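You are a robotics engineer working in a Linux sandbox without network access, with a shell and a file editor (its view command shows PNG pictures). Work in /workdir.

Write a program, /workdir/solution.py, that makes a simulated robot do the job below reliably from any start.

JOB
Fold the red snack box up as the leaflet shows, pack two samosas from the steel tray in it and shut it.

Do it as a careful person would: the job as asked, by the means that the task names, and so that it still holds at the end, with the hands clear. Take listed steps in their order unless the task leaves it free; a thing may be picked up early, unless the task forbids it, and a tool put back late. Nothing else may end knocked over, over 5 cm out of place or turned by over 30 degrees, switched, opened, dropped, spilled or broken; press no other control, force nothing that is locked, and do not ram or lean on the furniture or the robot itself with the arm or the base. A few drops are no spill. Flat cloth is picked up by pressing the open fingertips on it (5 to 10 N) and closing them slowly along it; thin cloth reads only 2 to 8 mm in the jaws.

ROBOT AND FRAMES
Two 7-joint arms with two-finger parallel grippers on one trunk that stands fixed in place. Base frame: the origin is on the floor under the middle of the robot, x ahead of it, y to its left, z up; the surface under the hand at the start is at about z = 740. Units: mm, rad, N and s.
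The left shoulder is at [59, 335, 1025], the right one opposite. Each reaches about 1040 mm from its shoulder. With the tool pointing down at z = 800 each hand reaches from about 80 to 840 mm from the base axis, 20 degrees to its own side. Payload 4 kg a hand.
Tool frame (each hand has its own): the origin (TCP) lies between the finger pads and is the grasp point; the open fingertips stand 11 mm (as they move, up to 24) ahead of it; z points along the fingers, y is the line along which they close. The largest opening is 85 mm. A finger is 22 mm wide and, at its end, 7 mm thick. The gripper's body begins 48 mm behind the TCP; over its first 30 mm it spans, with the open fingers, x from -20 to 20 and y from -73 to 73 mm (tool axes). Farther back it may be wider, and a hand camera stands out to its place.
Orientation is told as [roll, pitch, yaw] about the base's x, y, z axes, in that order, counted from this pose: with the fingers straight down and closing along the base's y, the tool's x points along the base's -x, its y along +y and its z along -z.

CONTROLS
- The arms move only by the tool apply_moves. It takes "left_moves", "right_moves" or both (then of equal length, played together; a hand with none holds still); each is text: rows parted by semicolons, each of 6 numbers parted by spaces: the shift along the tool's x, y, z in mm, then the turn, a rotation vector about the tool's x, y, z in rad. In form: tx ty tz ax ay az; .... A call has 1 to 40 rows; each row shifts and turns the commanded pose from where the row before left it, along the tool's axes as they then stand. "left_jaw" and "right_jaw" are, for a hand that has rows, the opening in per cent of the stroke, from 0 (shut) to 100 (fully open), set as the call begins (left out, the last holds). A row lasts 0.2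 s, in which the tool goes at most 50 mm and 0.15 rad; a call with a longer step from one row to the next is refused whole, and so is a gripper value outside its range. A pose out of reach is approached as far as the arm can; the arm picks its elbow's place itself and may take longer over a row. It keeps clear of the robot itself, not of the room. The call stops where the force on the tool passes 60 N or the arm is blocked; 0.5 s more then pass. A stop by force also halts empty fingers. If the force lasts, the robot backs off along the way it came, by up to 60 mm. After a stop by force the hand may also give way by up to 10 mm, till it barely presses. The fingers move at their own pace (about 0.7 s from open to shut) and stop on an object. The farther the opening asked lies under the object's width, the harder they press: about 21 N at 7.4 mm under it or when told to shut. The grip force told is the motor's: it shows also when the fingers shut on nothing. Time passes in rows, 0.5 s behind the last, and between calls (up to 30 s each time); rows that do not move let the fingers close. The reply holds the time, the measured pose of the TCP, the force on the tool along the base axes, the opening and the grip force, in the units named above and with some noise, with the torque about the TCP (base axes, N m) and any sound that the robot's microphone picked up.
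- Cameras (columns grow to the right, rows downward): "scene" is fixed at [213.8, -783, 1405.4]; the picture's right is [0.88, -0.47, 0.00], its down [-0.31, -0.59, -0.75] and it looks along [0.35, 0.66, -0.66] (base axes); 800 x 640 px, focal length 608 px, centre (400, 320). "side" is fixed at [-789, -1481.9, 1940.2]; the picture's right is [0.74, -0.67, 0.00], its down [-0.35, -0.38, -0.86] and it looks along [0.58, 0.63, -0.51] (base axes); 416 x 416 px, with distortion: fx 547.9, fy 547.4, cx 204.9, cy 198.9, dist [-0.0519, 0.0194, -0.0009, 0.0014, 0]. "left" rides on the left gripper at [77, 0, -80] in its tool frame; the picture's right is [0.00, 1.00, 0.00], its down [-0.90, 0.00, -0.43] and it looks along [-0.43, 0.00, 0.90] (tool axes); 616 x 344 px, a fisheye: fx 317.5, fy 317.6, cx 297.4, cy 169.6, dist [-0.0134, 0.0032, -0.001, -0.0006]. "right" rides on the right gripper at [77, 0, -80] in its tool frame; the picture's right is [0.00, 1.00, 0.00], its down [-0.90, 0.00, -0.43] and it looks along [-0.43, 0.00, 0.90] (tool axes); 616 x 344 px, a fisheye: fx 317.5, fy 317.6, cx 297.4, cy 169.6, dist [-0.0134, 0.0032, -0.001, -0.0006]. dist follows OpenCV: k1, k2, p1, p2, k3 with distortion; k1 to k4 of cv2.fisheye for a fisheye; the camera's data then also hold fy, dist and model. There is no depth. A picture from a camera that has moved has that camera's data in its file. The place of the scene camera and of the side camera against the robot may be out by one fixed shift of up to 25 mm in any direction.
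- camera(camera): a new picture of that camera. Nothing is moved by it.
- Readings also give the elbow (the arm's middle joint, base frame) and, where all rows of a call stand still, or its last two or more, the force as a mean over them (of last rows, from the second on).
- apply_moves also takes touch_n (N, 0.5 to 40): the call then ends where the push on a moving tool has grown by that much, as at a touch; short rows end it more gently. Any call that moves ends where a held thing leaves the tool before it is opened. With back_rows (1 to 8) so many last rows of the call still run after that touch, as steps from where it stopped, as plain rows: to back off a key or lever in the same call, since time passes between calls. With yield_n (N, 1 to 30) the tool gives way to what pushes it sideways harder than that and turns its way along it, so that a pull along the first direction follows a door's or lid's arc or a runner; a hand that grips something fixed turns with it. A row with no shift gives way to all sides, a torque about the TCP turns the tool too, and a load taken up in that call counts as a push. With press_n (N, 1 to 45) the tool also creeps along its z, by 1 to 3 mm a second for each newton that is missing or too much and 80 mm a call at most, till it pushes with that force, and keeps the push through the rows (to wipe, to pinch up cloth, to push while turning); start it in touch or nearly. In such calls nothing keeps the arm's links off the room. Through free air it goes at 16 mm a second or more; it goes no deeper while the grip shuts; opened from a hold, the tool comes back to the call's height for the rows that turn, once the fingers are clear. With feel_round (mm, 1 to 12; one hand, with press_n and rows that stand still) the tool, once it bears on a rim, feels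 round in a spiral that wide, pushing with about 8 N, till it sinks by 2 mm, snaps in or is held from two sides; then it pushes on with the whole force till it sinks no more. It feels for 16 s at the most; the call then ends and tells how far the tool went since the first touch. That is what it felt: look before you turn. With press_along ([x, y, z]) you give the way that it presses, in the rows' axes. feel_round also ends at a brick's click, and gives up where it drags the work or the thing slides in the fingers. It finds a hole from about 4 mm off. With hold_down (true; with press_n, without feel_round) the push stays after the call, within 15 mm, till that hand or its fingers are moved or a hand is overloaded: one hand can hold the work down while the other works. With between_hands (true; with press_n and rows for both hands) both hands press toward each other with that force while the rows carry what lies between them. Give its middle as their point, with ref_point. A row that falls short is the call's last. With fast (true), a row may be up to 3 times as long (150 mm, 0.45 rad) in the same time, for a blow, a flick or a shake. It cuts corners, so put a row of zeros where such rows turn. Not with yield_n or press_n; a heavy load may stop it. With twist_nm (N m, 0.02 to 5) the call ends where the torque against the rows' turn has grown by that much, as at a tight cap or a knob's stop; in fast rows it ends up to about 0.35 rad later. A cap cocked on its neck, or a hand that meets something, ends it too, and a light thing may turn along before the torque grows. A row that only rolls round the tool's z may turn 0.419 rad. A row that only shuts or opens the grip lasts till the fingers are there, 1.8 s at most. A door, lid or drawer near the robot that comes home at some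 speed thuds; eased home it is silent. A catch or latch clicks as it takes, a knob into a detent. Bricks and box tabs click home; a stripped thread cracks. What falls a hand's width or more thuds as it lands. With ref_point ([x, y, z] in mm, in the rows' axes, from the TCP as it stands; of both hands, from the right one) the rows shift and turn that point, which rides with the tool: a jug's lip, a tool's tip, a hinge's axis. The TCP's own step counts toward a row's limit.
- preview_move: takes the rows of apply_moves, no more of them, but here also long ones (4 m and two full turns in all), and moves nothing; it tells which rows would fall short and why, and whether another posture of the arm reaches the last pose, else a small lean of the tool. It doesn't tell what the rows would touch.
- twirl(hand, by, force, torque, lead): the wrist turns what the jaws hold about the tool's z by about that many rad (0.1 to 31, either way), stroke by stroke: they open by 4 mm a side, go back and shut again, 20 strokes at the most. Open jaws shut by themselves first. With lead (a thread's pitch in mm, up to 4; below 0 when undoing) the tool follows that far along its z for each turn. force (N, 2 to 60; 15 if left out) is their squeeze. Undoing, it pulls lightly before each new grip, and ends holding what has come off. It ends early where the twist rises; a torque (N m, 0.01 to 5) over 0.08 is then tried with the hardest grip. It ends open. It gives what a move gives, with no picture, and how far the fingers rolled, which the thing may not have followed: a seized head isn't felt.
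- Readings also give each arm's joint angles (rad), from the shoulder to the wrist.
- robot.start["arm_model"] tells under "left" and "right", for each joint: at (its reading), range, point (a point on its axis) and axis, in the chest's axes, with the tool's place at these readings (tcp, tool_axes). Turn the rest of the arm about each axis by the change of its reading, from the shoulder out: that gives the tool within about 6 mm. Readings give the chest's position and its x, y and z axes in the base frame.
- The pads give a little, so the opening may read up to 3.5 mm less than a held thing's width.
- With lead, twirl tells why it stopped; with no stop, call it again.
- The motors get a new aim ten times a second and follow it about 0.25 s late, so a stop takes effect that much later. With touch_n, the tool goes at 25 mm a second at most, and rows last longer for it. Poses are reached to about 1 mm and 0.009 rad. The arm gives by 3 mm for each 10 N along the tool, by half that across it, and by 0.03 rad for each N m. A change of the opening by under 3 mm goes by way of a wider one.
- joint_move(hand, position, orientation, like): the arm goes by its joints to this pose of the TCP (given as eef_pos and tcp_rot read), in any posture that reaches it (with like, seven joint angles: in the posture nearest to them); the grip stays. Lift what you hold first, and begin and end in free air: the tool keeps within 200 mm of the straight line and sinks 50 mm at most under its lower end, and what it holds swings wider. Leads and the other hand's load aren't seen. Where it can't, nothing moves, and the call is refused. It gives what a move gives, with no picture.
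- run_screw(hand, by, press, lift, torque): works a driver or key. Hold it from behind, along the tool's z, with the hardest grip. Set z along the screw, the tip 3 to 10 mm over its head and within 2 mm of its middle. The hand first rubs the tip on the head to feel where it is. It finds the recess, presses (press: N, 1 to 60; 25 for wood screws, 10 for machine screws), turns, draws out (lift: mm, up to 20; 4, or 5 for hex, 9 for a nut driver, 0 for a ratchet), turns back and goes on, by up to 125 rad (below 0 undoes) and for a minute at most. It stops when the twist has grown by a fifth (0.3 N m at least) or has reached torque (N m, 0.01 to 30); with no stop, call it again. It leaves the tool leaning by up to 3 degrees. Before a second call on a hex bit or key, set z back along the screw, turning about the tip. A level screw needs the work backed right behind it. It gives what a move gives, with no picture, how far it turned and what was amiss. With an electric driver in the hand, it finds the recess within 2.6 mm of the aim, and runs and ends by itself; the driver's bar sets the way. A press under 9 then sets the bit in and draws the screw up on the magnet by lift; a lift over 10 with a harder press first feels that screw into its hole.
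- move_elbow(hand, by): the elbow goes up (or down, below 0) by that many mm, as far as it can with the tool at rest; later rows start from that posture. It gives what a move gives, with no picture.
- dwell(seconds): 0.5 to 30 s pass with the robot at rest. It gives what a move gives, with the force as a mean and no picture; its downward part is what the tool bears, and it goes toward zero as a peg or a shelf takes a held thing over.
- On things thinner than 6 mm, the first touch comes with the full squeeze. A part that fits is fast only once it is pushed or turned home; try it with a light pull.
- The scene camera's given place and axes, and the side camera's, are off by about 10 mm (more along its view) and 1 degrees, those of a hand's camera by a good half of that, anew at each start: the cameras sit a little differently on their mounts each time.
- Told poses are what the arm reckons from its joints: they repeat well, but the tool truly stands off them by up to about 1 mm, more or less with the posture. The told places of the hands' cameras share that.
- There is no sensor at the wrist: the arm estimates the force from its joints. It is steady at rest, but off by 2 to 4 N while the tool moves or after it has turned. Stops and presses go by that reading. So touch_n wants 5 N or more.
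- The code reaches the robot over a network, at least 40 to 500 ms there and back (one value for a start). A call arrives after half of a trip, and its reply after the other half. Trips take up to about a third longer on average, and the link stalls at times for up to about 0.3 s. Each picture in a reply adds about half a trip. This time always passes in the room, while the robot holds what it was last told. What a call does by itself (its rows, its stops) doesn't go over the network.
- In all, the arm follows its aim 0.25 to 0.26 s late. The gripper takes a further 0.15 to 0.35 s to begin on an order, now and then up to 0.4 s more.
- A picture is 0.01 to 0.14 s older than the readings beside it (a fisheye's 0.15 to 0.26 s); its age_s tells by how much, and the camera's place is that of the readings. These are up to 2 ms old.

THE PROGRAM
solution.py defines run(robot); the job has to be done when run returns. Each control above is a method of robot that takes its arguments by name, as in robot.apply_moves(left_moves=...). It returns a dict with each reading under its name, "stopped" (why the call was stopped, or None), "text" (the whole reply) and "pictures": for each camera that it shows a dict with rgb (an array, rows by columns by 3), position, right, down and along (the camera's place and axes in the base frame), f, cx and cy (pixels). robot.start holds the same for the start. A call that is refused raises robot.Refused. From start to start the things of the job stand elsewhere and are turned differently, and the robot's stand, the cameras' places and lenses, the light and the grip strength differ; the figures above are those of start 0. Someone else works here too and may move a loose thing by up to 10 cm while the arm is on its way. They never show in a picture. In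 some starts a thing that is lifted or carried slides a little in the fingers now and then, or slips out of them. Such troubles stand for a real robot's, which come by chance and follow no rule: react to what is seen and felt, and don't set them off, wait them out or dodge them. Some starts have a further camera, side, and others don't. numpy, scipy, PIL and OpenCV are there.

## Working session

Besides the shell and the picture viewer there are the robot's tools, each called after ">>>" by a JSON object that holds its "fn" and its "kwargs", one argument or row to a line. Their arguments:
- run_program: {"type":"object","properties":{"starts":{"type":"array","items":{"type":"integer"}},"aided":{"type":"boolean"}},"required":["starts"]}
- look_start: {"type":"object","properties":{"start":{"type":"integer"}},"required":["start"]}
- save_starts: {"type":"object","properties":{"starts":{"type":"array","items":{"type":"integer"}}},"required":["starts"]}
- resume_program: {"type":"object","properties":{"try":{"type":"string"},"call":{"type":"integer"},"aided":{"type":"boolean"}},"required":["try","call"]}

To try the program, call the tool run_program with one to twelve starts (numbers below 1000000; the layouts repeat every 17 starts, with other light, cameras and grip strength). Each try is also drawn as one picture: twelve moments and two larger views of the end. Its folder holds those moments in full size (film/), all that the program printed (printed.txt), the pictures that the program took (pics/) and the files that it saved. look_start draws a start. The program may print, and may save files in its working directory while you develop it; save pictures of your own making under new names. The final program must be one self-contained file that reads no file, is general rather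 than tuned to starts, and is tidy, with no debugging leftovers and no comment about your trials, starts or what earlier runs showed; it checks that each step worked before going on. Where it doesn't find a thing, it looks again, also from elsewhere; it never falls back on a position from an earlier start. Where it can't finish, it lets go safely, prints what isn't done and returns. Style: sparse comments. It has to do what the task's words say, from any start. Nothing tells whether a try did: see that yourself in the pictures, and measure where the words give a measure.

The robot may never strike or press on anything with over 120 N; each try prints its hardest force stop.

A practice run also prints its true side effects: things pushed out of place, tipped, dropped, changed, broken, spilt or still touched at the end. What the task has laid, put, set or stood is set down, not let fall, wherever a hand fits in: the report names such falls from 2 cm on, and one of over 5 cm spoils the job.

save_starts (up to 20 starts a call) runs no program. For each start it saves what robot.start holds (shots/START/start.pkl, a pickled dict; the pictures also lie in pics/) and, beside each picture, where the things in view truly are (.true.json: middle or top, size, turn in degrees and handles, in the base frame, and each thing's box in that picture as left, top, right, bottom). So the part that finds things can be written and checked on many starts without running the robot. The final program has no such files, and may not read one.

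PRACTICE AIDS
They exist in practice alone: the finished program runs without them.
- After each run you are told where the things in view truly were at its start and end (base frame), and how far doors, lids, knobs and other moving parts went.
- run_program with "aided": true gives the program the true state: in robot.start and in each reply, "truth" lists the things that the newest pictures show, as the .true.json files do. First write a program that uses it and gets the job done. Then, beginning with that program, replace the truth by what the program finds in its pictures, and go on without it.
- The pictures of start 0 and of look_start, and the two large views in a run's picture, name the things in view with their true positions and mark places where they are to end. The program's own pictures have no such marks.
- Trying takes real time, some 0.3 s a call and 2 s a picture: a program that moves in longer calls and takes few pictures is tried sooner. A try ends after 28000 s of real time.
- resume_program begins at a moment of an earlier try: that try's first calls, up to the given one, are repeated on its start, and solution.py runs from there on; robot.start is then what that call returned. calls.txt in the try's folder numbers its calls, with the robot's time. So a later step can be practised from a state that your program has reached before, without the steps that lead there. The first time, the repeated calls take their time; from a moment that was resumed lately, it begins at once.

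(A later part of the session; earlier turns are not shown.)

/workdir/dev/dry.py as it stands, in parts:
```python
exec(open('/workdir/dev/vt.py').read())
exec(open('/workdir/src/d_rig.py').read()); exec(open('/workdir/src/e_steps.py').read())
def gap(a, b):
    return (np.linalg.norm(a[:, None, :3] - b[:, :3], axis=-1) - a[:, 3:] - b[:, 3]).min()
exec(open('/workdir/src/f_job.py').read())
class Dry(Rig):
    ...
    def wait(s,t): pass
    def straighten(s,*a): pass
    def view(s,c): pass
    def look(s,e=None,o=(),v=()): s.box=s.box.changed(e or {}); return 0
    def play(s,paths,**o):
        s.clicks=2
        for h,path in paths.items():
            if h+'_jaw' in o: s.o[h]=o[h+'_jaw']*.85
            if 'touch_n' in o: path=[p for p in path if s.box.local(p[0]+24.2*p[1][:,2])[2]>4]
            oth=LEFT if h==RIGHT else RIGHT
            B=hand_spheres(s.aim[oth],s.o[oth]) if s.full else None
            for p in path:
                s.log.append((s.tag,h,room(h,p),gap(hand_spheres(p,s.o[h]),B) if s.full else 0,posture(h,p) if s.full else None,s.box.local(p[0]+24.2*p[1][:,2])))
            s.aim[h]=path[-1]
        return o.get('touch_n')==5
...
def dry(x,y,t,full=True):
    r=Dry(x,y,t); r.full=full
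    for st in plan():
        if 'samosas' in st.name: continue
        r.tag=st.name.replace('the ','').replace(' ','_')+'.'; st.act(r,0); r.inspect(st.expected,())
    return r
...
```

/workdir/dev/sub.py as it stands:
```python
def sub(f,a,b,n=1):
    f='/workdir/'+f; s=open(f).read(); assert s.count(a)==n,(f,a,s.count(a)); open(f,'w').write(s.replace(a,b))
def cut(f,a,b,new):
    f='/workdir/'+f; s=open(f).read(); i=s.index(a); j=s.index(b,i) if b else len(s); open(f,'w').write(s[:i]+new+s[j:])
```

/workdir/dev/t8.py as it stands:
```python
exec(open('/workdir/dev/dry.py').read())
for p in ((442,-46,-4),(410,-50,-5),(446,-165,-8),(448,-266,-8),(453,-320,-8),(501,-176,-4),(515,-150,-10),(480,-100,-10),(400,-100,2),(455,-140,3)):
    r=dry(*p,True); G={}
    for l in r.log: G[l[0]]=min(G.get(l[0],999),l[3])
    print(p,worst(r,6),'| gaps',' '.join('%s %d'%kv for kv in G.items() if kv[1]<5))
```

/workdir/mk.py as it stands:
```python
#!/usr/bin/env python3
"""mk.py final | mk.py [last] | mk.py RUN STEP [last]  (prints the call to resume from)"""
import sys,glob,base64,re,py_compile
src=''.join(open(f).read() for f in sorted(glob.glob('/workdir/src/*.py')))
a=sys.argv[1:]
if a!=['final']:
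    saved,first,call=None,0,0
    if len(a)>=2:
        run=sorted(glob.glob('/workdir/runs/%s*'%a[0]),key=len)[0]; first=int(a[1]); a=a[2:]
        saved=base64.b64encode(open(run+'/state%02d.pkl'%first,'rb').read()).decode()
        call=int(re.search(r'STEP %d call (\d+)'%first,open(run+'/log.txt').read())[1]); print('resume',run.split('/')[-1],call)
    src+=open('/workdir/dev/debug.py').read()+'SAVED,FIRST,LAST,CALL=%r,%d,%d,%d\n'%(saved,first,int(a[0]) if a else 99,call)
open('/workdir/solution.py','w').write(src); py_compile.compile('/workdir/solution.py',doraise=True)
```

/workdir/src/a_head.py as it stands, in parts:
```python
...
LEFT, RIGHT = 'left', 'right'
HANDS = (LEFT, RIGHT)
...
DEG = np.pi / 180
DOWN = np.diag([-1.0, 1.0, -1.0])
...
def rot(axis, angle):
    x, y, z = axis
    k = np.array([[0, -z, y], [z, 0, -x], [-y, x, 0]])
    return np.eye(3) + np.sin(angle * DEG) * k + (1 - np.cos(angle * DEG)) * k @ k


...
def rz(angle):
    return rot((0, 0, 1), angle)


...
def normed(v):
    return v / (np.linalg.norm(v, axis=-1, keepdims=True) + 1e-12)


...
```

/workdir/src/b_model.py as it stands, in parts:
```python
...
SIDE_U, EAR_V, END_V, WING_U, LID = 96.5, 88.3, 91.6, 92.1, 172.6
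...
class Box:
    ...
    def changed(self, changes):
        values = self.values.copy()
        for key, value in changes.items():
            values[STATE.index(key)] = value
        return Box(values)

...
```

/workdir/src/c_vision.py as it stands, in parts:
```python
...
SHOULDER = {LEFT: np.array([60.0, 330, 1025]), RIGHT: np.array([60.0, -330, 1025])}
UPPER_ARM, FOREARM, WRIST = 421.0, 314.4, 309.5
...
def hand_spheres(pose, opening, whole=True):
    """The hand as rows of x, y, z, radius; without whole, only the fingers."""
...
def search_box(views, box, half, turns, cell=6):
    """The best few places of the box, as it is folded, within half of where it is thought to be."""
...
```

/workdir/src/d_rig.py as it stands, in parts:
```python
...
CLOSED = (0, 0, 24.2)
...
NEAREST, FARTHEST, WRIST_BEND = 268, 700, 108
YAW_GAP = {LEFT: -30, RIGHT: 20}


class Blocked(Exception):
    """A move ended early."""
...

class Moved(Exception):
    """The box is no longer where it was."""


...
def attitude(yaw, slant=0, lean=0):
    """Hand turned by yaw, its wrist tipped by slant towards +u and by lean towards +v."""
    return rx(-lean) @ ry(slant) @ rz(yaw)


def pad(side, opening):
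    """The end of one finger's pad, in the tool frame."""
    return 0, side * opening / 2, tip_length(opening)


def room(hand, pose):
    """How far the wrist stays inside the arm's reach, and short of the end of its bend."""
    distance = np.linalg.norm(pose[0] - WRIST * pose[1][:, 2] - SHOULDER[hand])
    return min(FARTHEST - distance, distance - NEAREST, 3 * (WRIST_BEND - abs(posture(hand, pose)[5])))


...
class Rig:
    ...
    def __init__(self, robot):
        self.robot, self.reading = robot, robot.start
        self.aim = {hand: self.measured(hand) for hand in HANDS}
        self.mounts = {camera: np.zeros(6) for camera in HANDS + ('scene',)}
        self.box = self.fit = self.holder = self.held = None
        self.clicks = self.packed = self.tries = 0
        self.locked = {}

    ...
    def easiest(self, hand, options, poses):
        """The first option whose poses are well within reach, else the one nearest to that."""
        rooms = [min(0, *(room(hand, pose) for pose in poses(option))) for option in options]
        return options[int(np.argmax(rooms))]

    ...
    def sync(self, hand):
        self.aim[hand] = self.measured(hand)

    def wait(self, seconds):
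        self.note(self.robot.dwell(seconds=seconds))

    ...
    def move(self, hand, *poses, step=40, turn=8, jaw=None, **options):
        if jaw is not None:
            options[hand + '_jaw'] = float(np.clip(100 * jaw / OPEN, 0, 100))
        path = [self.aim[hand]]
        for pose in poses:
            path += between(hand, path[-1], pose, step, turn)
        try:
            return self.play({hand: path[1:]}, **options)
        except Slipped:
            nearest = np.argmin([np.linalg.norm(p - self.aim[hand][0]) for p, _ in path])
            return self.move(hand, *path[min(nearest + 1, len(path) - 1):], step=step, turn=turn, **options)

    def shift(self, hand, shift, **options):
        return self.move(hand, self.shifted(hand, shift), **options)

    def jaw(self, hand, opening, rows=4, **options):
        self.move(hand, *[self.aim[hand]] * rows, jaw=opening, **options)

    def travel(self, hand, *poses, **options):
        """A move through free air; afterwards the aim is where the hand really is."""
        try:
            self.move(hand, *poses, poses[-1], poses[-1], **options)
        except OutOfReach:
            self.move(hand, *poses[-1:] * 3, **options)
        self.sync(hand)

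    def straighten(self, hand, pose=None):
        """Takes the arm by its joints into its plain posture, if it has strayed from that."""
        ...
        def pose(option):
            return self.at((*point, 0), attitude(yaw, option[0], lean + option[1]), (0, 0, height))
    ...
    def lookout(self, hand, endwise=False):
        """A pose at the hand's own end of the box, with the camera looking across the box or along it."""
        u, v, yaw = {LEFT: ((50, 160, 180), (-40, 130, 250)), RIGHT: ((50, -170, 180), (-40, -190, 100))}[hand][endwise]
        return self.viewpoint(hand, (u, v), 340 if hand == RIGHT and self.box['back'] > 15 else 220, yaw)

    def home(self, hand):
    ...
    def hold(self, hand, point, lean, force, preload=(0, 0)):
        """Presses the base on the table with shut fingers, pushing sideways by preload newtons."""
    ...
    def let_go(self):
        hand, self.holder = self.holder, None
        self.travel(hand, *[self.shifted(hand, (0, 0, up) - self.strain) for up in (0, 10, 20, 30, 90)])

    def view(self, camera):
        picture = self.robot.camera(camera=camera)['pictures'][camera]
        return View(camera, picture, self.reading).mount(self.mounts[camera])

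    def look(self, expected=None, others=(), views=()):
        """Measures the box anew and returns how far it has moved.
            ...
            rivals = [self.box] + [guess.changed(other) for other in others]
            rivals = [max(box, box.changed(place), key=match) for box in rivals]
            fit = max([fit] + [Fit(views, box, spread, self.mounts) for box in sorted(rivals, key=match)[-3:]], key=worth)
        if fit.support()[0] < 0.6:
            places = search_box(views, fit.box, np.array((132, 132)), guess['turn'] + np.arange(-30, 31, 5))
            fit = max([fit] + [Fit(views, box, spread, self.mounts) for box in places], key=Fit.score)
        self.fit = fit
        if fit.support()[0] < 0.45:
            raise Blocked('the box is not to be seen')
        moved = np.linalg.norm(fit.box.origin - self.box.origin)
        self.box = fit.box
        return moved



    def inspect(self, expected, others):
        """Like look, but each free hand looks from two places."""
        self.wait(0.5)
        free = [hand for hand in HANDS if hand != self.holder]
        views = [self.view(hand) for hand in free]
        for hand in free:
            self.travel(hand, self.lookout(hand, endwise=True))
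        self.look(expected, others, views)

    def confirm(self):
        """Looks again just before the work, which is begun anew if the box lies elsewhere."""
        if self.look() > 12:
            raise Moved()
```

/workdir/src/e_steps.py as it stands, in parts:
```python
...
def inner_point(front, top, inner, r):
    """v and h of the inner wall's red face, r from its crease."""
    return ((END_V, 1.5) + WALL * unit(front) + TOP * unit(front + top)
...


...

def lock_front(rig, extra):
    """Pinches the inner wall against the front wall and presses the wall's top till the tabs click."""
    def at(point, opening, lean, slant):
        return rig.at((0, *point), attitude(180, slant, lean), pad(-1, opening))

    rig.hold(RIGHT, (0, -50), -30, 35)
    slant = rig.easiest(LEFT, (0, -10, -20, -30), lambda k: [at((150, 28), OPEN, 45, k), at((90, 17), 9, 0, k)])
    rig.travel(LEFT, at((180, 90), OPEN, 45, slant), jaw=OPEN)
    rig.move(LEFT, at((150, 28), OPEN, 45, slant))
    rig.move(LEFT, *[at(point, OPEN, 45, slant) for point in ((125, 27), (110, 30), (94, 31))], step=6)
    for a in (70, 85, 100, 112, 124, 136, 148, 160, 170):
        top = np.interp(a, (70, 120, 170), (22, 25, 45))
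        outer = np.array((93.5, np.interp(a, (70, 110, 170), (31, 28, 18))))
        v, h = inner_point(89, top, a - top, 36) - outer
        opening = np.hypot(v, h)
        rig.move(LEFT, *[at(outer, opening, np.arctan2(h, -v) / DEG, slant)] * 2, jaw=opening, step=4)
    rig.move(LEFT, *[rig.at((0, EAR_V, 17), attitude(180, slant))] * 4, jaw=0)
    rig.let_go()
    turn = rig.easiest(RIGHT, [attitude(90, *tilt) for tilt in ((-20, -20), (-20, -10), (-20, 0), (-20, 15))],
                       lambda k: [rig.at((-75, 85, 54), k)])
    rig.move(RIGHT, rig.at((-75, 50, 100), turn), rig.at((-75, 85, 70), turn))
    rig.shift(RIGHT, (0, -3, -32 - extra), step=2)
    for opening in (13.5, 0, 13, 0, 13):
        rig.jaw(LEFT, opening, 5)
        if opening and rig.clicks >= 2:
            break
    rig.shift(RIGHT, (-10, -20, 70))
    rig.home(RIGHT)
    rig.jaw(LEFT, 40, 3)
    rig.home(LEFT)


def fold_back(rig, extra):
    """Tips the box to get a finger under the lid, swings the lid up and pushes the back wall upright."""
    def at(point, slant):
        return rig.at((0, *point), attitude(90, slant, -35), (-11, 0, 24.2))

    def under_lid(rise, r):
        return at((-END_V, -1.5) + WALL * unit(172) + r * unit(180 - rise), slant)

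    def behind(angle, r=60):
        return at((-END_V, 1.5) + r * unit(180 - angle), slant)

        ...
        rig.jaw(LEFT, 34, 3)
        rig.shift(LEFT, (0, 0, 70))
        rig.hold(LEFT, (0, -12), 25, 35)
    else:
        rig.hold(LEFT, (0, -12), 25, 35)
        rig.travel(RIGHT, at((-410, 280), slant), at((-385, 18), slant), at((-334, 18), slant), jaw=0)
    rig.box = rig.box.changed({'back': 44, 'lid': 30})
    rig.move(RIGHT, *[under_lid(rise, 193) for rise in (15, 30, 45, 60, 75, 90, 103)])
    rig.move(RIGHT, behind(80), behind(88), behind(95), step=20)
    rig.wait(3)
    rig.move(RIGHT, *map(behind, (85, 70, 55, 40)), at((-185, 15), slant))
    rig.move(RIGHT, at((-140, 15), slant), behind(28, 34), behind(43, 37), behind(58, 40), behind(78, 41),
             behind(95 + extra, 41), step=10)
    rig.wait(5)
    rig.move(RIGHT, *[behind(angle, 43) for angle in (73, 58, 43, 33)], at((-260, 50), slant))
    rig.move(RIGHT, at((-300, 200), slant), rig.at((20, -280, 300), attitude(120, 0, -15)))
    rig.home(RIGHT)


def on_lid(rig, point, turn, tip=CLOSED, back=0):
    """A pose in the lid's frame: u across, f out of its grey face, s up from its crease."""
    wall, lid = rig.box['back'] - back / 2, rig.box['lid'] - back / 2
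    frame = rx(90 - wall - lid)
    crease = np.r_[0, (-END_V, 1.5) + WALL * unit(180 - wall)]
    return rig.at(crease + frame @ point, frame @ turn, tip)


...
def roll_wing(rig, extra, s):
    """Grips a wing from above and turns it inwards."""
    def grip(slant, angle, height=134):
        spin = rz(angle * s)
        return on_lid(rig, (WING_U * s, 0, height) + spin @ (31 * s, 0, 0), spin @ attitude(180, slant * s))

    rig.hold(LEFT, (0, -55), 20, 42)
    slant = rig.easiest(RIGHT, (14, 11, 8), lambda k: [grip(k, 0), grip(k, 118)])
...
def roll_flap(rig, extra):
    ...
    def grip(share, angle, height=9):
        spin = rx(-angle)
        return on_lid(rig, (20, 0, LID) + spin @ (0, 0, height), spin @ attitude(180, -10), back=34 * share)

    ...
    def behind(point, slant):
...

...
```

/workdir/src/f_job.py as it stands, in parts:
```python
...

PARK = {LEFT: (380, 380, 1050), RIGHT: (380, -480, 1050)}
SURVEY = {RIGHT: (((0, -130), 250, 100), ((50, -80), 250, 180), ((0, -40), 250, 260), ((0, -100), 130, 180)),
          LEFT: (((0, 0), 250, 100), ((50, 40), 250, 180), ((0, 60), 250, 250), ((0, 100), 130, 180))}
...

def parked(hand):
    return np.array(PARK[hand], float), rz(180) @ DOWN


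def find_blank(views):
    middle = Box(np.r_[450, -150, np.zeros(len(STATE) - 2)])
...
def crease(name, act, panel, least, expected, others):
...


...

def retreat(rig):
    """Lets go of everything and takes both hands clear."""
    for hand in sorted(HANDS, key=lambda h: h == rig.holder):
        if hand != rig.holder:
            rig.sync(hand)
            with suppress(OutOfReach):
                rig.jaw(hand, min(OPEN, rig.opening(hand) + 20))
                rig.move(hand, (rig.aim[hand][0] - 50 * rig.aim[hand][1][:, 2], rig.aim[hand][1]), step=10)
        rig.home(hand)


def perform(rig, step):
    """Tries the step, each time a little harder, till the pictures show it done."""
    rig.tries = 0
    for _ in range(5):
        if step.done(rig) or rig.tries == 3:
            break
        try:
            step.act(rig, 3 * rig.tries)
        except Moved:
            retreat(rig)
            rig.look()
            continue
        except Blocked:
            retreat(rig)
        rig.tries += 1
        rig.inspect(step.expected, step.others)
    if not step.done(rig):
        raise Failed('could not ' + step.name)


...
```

```bash
cd /workdir; cp -r src /tmp/src_060; cat > /tmp/e1.py <<'EOF'
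exec(open('/workdir/dev/sub.py').read())
cut('src/e_steps.py','def lock_front','def fold_back','''def lock_front(rig, extra):
    """Pinches the inner wall against the front wall and presses the wall's top till the tabs click."""
    def at(point, opening, lean, side):
        return rig.at((-40, *point), attitude(180, slant, lean), pad(side, opening))

    def press(u, v, h):
        return rig.at((u, v, h), attitude(90, 20, -20))

    rig.hold(RIGHT, (0, -50), -30, 35)
    slant = rig.easiest(LEFT, (0, -10, -20, -30), lambda k: [
        rig.at((-40, v, 30), attitude(180, k, lean)) for v, lean in ((170, 48), (90, 0))])
    rig.travel(LEFT, at((170, 130), 54, 48, 1), jaw=54)
    rig.confirm()
    rig.move(LEFT, at((160, 80), 54, 48, 1))
    rig.move(LEFT, *[at(inner_point(a, 22, 48, 36), 54, 48, 1) for a in (30, 45, 60, 75, 89)], step=8)
    for a in (85, 100, 112, 124, 136, 148, 160, 170):
        top = np.interp(a, (70, 120, 170), (22, 25, 45))
        outer = np.array((93.5, np.interp(a, (70, 110, 170), (31, 28, 18))))
        v, h = inner_point(89, top, a - top, 36) - outer
        opening = np.hypot(v, h)
        rig.move(LEFT, *[at(outer, opening, np.arctan2(h, -v) / DEG, -1)] * 2, jaw=opening, step=4)
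    rig.move(LEFT, *[rig.at((-40, EAR_V, 17), attitude(180, slant))] * 4, jaw=0)
    if rig.opening(LEFT) > 25:
        raise Blocked('the inner wall jams')
    rig.let_go()
    rig.move(RIGHT, press(72, 0, 100), press(72, 50, 100), press(72, 85, 70))
    rig.shift(RIGHT, (0, -3, -32 - extra), step=2)
    for opening in (13.5, 0, 13, 0, 13):
        rig.jaw(LEFT, opening, 5)
        if opening and rig.clicks >= 2:
            break
    rig.shift(RIGHT, (10, -20, 70))
    rig.home(RIGHT)
    rig.jaw(LEFT, 50, 3)
    rig.home(LEFT)


''')
sub('src/e_steps.py','''    rig.move(RIGHT, behind(80), behind(88), behind(95), step=20)
    rig.wait(3)
    rig.move(RIGHT, *map(behind, (85, 70, 55, 40)), at((-185, 15), slant))
''','''    rig.move(RIGHT, *[at(point, slant) for point in ((-100, 110), (-122, 70), (-150, 40), (-180, 15))])
''')
sub('src/e_steps.py',"def behind(angle, r=60):","def behind(angle, r):")
sub('src/e_steps.py','''def on_lid(rig, point, turn, tip=CLOSED, back=0):
    """A pose in the lid's frame: u across, f out of its grey face, s up from its crease."""
    wall, lid = rig.box['back'] - back / 2, rig.box['lid'] - back / 2
''','''def on_lid(rig, point, turn, tip=CLOSED, slope=180, share=1):
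    """A pose in the lid's frame: u across, f out of its grey face, s up from its crease.

    A lid steeper than slope is taken as drawn back by that share of the way to it.
    """
    back = share * max(rig.box['back'] + rig.box['lid'] - slope, 0)
    wall, lid = rig.box['back'] - back / 2, rig.box['lid'] - back / 2
''')
sub('src/e_steps.py','''    def grip(slant, angle, height=134):
        spin = rz(angle * s)
        return on_lid(rig, (WING_U * s, 0, height) + spin @ (31 * s, 0, 0), spin @ attitude(180, slant * s))
''','''    def grip(slant, angle, height=134):
        spin = rz(angle * s)
        return on_lid(rig, (WING_U * s, 0, height) + spin @ (31 * s, 0, 0), spin @ attitude(180, slant * s),
                      slope=80, share=np.clip((angle - 70) / 20, 0, 1))
''')
sub('src/e_steps.py',"spin @ attitude(180, -10), back=34 * share)","spin @ attitude(180, -10), slope=41, share=share)")
# safer retreat, wider search
sub('src/d_rig.py','''class Moved(Exception):''','''class Unseen(Blocked):
    """The pictures do not show the box."""


class Moved(Exception):''')
sub('src/d_rig.py',"raise Blocked('the box is not to be seen')","raise Unseen('the box is not to be seen')")
sub('src/d_rig.py',"self.box = self.fit = self.holder = self.held = None","self.box = self.fit = self.holder = self.held = self.mover = None")
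sub('src/d_rig.py','''        path = [self.aim[hand]]
        for pose''','''        self.mover, path = hand, [self.aim[hand]]
        for pose''')
cut('src/d_rig.py','''

    def inspect(''','''    def confirm''','''    def look_twice(self, expected, others):
        """Like look, but each free hand looks from two places."""
        self.wait(0.5)
        free = [hand for hand in HANDS if hand != self.holder]
        views = [self.view(hand) for hand in free]
        for hand in free:
            self.travel(hand, self.lookout(hand, endwise=True))
        self.look(expected, others, views)

    def inspect(self, expected, others):
        """Looks at the box; if it is not there, all cameras search the table for it."""
        try:
            self.look_twice(expected, others)
        except Unseen:
            for hand in HANDS:
                self.home(hand)
                self.travel(hand, parked(hand))
            self.wait(0.5)
            self.box = search_box([self.view(camera) for camera in self.mounts], self.box.changed(self.locked),
                                  np.array((252, 300)), range(-72, 73, 6))[0]
            for hand in HANDS:
                self.home(hand)
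            self.look_twice(expected, others)

''')
sub('src/f_job.py','''def parked(hand):
    return np.array(PARK[hand], float), rz(180) @ DOWN


''','')
sub('src/f_job.py',"PARK = {LEFT: (380, 380, 1050), RIGHT: (380, -480, 1050)}\n","")
sub('src/d_rig.py',"YAW_GAP = {LEFT: -30, RIGHT: 20}\n","YAW_GAP = {LEFT: -30, RIGHT: 20}\nPARK = {LEFT: (380, 380, 1050), RIGHT: (380, -480, 1050)}\n")
sub('src/d_rig.py','''def pad(side''','''def parked(hand):
    return np.array(PARK[hand], float), rz(180) @ DOWN


def pad(side''')
cut('src/f_job.py','def retreat','def perform','''def retreat(rig):
    """Lets go of everything and takes the hands clear, first the one that moved last."""
    hands = sorted(HANDS, key=lambda hand: hand != rig.mover)
    for hand in hands:
        if hand != rig.holder:
            rig.sync(hand)
            with suppress(Blocked):
                if rig.opening(hand) > 1.5:
                    rig.jaw(hand, rig.opening(hand) + 45)
                rig.move(hand, (rig.aim[hand][0] - 60 * rig.aim[hand][1][:, 2], rig.aim[hand][1]), step=10)
    for hand in hands:
        rig.home(hand)


''')
sub('src/f_job.py','''            retreat(rig)
            rig.look()
            continue''','''            retreat(rig)
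            rig.inspect({}, ())
            continue''')
sub('dev/dry.py','''B=hand_spheres(s.aim[oth],s.o[oth]) if s.full else None''','''B=arm(oth,s.aim[oth],s.o[oth]) if s.full else None''')
sub('dev/dry.py','''gap(hand_spheres(p,s.o[h]),B)''','''gap(arm(h,p,s.o[h]),B)''')
sub('dev/dry.py','''exec(open('/workdir/src/f_job.py').read())''','''def arm(hand,pose,o):
    s=-1 if hand==LEFT else 1
    W=pose[0]-WRIST*pose[1][:,2]; w=W-SHOULDER[hand]; n,w=min(np.linalg.norm(w),UPPER_ARM+FOREARM-1),normed(w)
    lift=np.arccos((UPPER_ARM**2+n*n-FOREARM**2)/(2*UPPER_ARM*n)); y=rot(w,15*s)@normed(np.cross((0,0,1),w))
    E=SHOULDER[hand]+UPPER_ARM*(np.cos(lift)*w+np.sin(lift)*np.cross(w,y))
    return np.r_[hand_spheres(pose,o),np.c_[np.linspace(W,E,8),np.full(8,50)]]
exec(open('/workdir/src/f_job.py').read())''')
sub('dev/dry.py',"    def straighten(s,*a): pass","    def straighten(s,*a): pass\n    def opening(s,h): return s.o[h]")
EOF
python3 /tmp/e1.py; sed -n '/def look(/,/def look_twice/p' src/d_rig.py | tail -12; python3 dev/t8.py
```

```text
            fit = max([fit] + [Fit(views, box, spread, self.mounts) for box in sorted(rivals, key=match)[-3:]], key=worth)
        if fit.support()[0] < 0.6:
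            places = search_box(views, fit.box, np.array((132, 132)), guess['turn'] + np.arange(-30, 31, 5))
            fit = max([fit] + [Fit(views, box, spread, self.mounts) for box in places], key=Fit.score)
        self.fit = fit
        if fit.support()[0] < 0.45:
            raise Unseen('the box is not to be seen')
        moved = np.linalg.norm(fit.box.origin - self.box.origin)
        self.box = fit.box
        return moved

    def look_twice(self, expected, others):
(442, -46, -4)  | gaps lock_front_wall. -9
(410, -50, -5) bend_near_wing.R -7 | gaps lock_front_wall. -9
(446, -165, -8)  | gaps lock_front_wall. -9
(448, -266, -8) raise_near_side.R -1 | gaps lock_front_wall. -9
(453, -320, -8) raise_near_side.R -1 | gaps lock_front_wall. -9
(501, -176, -4)  | gaps lock_front_wall. -9
(515, -150, -10)  | gaps lock_front_wall. -9
(480, -100, -10)  | gaps lock_front_wall. -9
(400, -100, 2)  | gaps lock_front_wall. -9
(455, -140, 3)  | gaps lock_front_wall. -9
```

```bash
cd /workdir; cat > /tmp/t.py <<'EOF'
exec(open('/workdir/dev/dry.py').read())
R={}
P=((442,-46,-4),(410,-50,-5),(453,-320,-8),(515,-150,-10),(500,-100,0))
for lu in (-40,-50):
  for ls in (0,-10):
    for yaw in (90,60):
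      for sl,le in ((20,-20),(25,-20),(20,-30),(25,-30),(30,-10),(15,-35)):
        g=rm=rl=999
        for p in P:
            r=Dry(*p); L=r.at((lu,EAR_V,17),attitude(180,ls))
            for pt in ((72,85,54),(72,85,70),(72,50,100),(72,0,100)):
                Q=r.at(pt,attitude(yaw,sl,le)); g=min(g,gap(arm(LEFT,L,13),arm(RIGHT,Q,0))); rm=min(rm,room(RIGHT,Q))
            rl=min(rl,room(LEFT,L))
        print(lu,ls,yaw,sl,le,'gap %d room %d %d'%(g,rm,rl),end=' | ')
      print()
r=dry(446,-165,-8)
for l in r.log:
    if l[3]<3: print(l[0],l[1],round(l[3]),l[5].round())
EOF
python3 /tmp/t.py
```

```text
-40 0 90 20 -20 gap -10 room 35 30 | -40 0 90 25 -20 gap -5 room 10 30 | -40 0 90 20 -30 gap -2 room 51 30 | -40 0 90 25 -30 gap 0 room 25 30 | -40 0 90 30 -10 gap -7 room -31 30 | -40 0 90 15 -35 gap -2 room 85 30 | 
-40 0 60 20 -20 gap -18 room 35 30 | -40 0 60 25 -20 gap -11 room 10 30 | -40 0 60 20 -30 gap -9 room 51 30 | -40 0 60 25 -30 gap -4 room 25 30 | -40 0 60 30 -10 gap -7 room -31 30 | -40 0 60 15 -35 gap -8 room 85 30 | 
-40 -10 90 20 -20 gap 4 room 35 67 | -40 -10 90 25 -20 gap 11 room 10 67 | -40 -10 90 20 -30 gap 14 room 51 67 | -40 -10 90 25 -30 gap 20 room 25 67 | -40 -10 90 30 -10 gap 11 room -31 67 | -40 -10 90 15 -35 gap 14 room 85 67 | 
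-40 -10 60 20 -20 gap 0 room 35 67 | -40 -10 60 25 -20 gap 7 room 10 67 | -40 -10 60 20 -30 gap 6 room 51 67 | -40 -10 60 25 -30 gap 13 room 25 67 | -40 -10 60 30 -10 gap 13 room -31 67 | -40 -10 60 15 -35 gap 4 room 85 67 | 
-50 0 90 20 -20 gap -4 room 35 36 | -50 0 90 25 -20 gap 1 room 10 36 | -50 0 90 20 -30 gap 4 room 51 36 | -50 0 90 25 -30 gap 8 room 25 36 | -50 0 90 30 -10 gap 1 room -31 36 | -50 0 90 15 -35 gap 4 room 85 36 | 
-50 0 60 20 -20 gap -10 room 35 36 | -50 0 60 25 -20 gap -2 room 10 36 | -50 0 60 20 -30 gap -2 room 51 36 | -50 0 60 25 -30 gap 3 room 25 36 | -50 0 60 30 -10 gap 2 room -31 36 | -50 0 60 15 -35 gap -3 room 85 36 | 
-50 -10 90 20 -20 gap 12 room 35 73 | -50 -10 90 25 -20 gap 19 room 10 73 | -50 -10 90 20 -30 gap 21 room 51 73 | -50 -10 90 25 -30 gap 27 room 25 73 | -50 -10 90 30 -10 gap 21 room -31 73 | -50 -10 90 15 -35 gap 20 room 85 73 | 
-50 -10 60 20 -20 gap 8 room 35 73 | -50 -10 60 25 -20 gap 16 room 10 73 | -50 -10 60 20 -30 gap 15 room 51 73 | -50 -10 60 25 -30 gap 22 room 25 73 | -50 -10 60 30 -10 gap 23 room -31 73 | -50 -10 60 15 -35 gap 12 room 85 73 | 
lock_front_wall. right 0 [72. 67. 85.]
lock_front_wall. right -10 [72. 85. 70.]
lock_front_wall. right -9 [72. 85. 68.]
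lock_front_wall. right -8 [72. 85. 66.]
lock_front_wall. right -7 [72. 84. 64.]
lock_front_wall. right -8 [72. 84. 62.]
lock_front_wall. right -8 [72. 84. 61.]
lock_front_wall. right -9 [72. 84. 59.]
lock_front_wall. right -9 [72. 84. 57.]
lock_front_wall. right -9 [72. 84. 55.]
lock_front_wall. right -9 [72. 83. 53.]
lock_front_wall. right -9 [72. 83. 51.]
lock_front_wall. right -9 [72. 83. 49.]
lock_front_wall. right -9 [72. 83. 47.]
lock_front_wall. right -9 [72. 83. 46.]
lock_front_wall. right -9 [72. 83. 44.]
lock_front_wall. right -9 [72. 82. 42.]
lock_front_wall. right -8 [72. 82. 40.]
lock_front_wall. right -8 [72. 82. 38.]
lock_front_wall. left -8 [-40.  88.  17.]
lock_front_wall. left -8 [-40.  88.  17.]
lock_front_wall. left -8 [-40.  88.  17.]
lock_front_wall. left -8 [-40.  88.  17.]
lock_front_wall. left -8 [-40.  88.  17.]
lock_front_wall. right 1 [77. 72. 73.]
```

```bash
cd /workdir; cat > /tmp/e2.py <<'EOF'
exec(open('/workdir/dev/sub.py').read())
sub('src/e_steps.py',"(-40, *point)","(-48, *point)")
sub('src/e_steps.py',"(-40, v, 30)","(-48, v, 30)")
sub('src/e_steps.py',"(-40, EAR_V, 17)","(-48, EAR_V, 17)")
sub('src/e_steps.py',"attitude(90, 20, -20))","attitude(90, 22, -20))")
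sub('src/e_steps.py','''slant = rig.easiest(LEFT, (0, -10, -20, -30), lambda k: [
        rig.at((-48''','''slant = rig.easiest(LEFT, (-10, -20, -30), lambda k: [
        rig.at((-48''')
EOF
python3 /tmp/e2.py; python3 dev/t8.py; ./mk.py
```

```text
(442, -46, -4)  | gaps 
(410, -50, -5) bend_near_wing.R -7 | gaps 
(446, -165, -8)  | gaps 
(448, -266, -8) raise_near_side.R -1 | gaps 
(453, -320, -8) raise_near_side.R -1 | gaps 
(501, -176, -4)  | gaps 
(515, -150, -10)  | gaps 
(480, -100, -10)  | gaps 
(400, -100, 2) lock_front_wall.L -47 | gaps 
(455, -140, 3)  | gaps 
```

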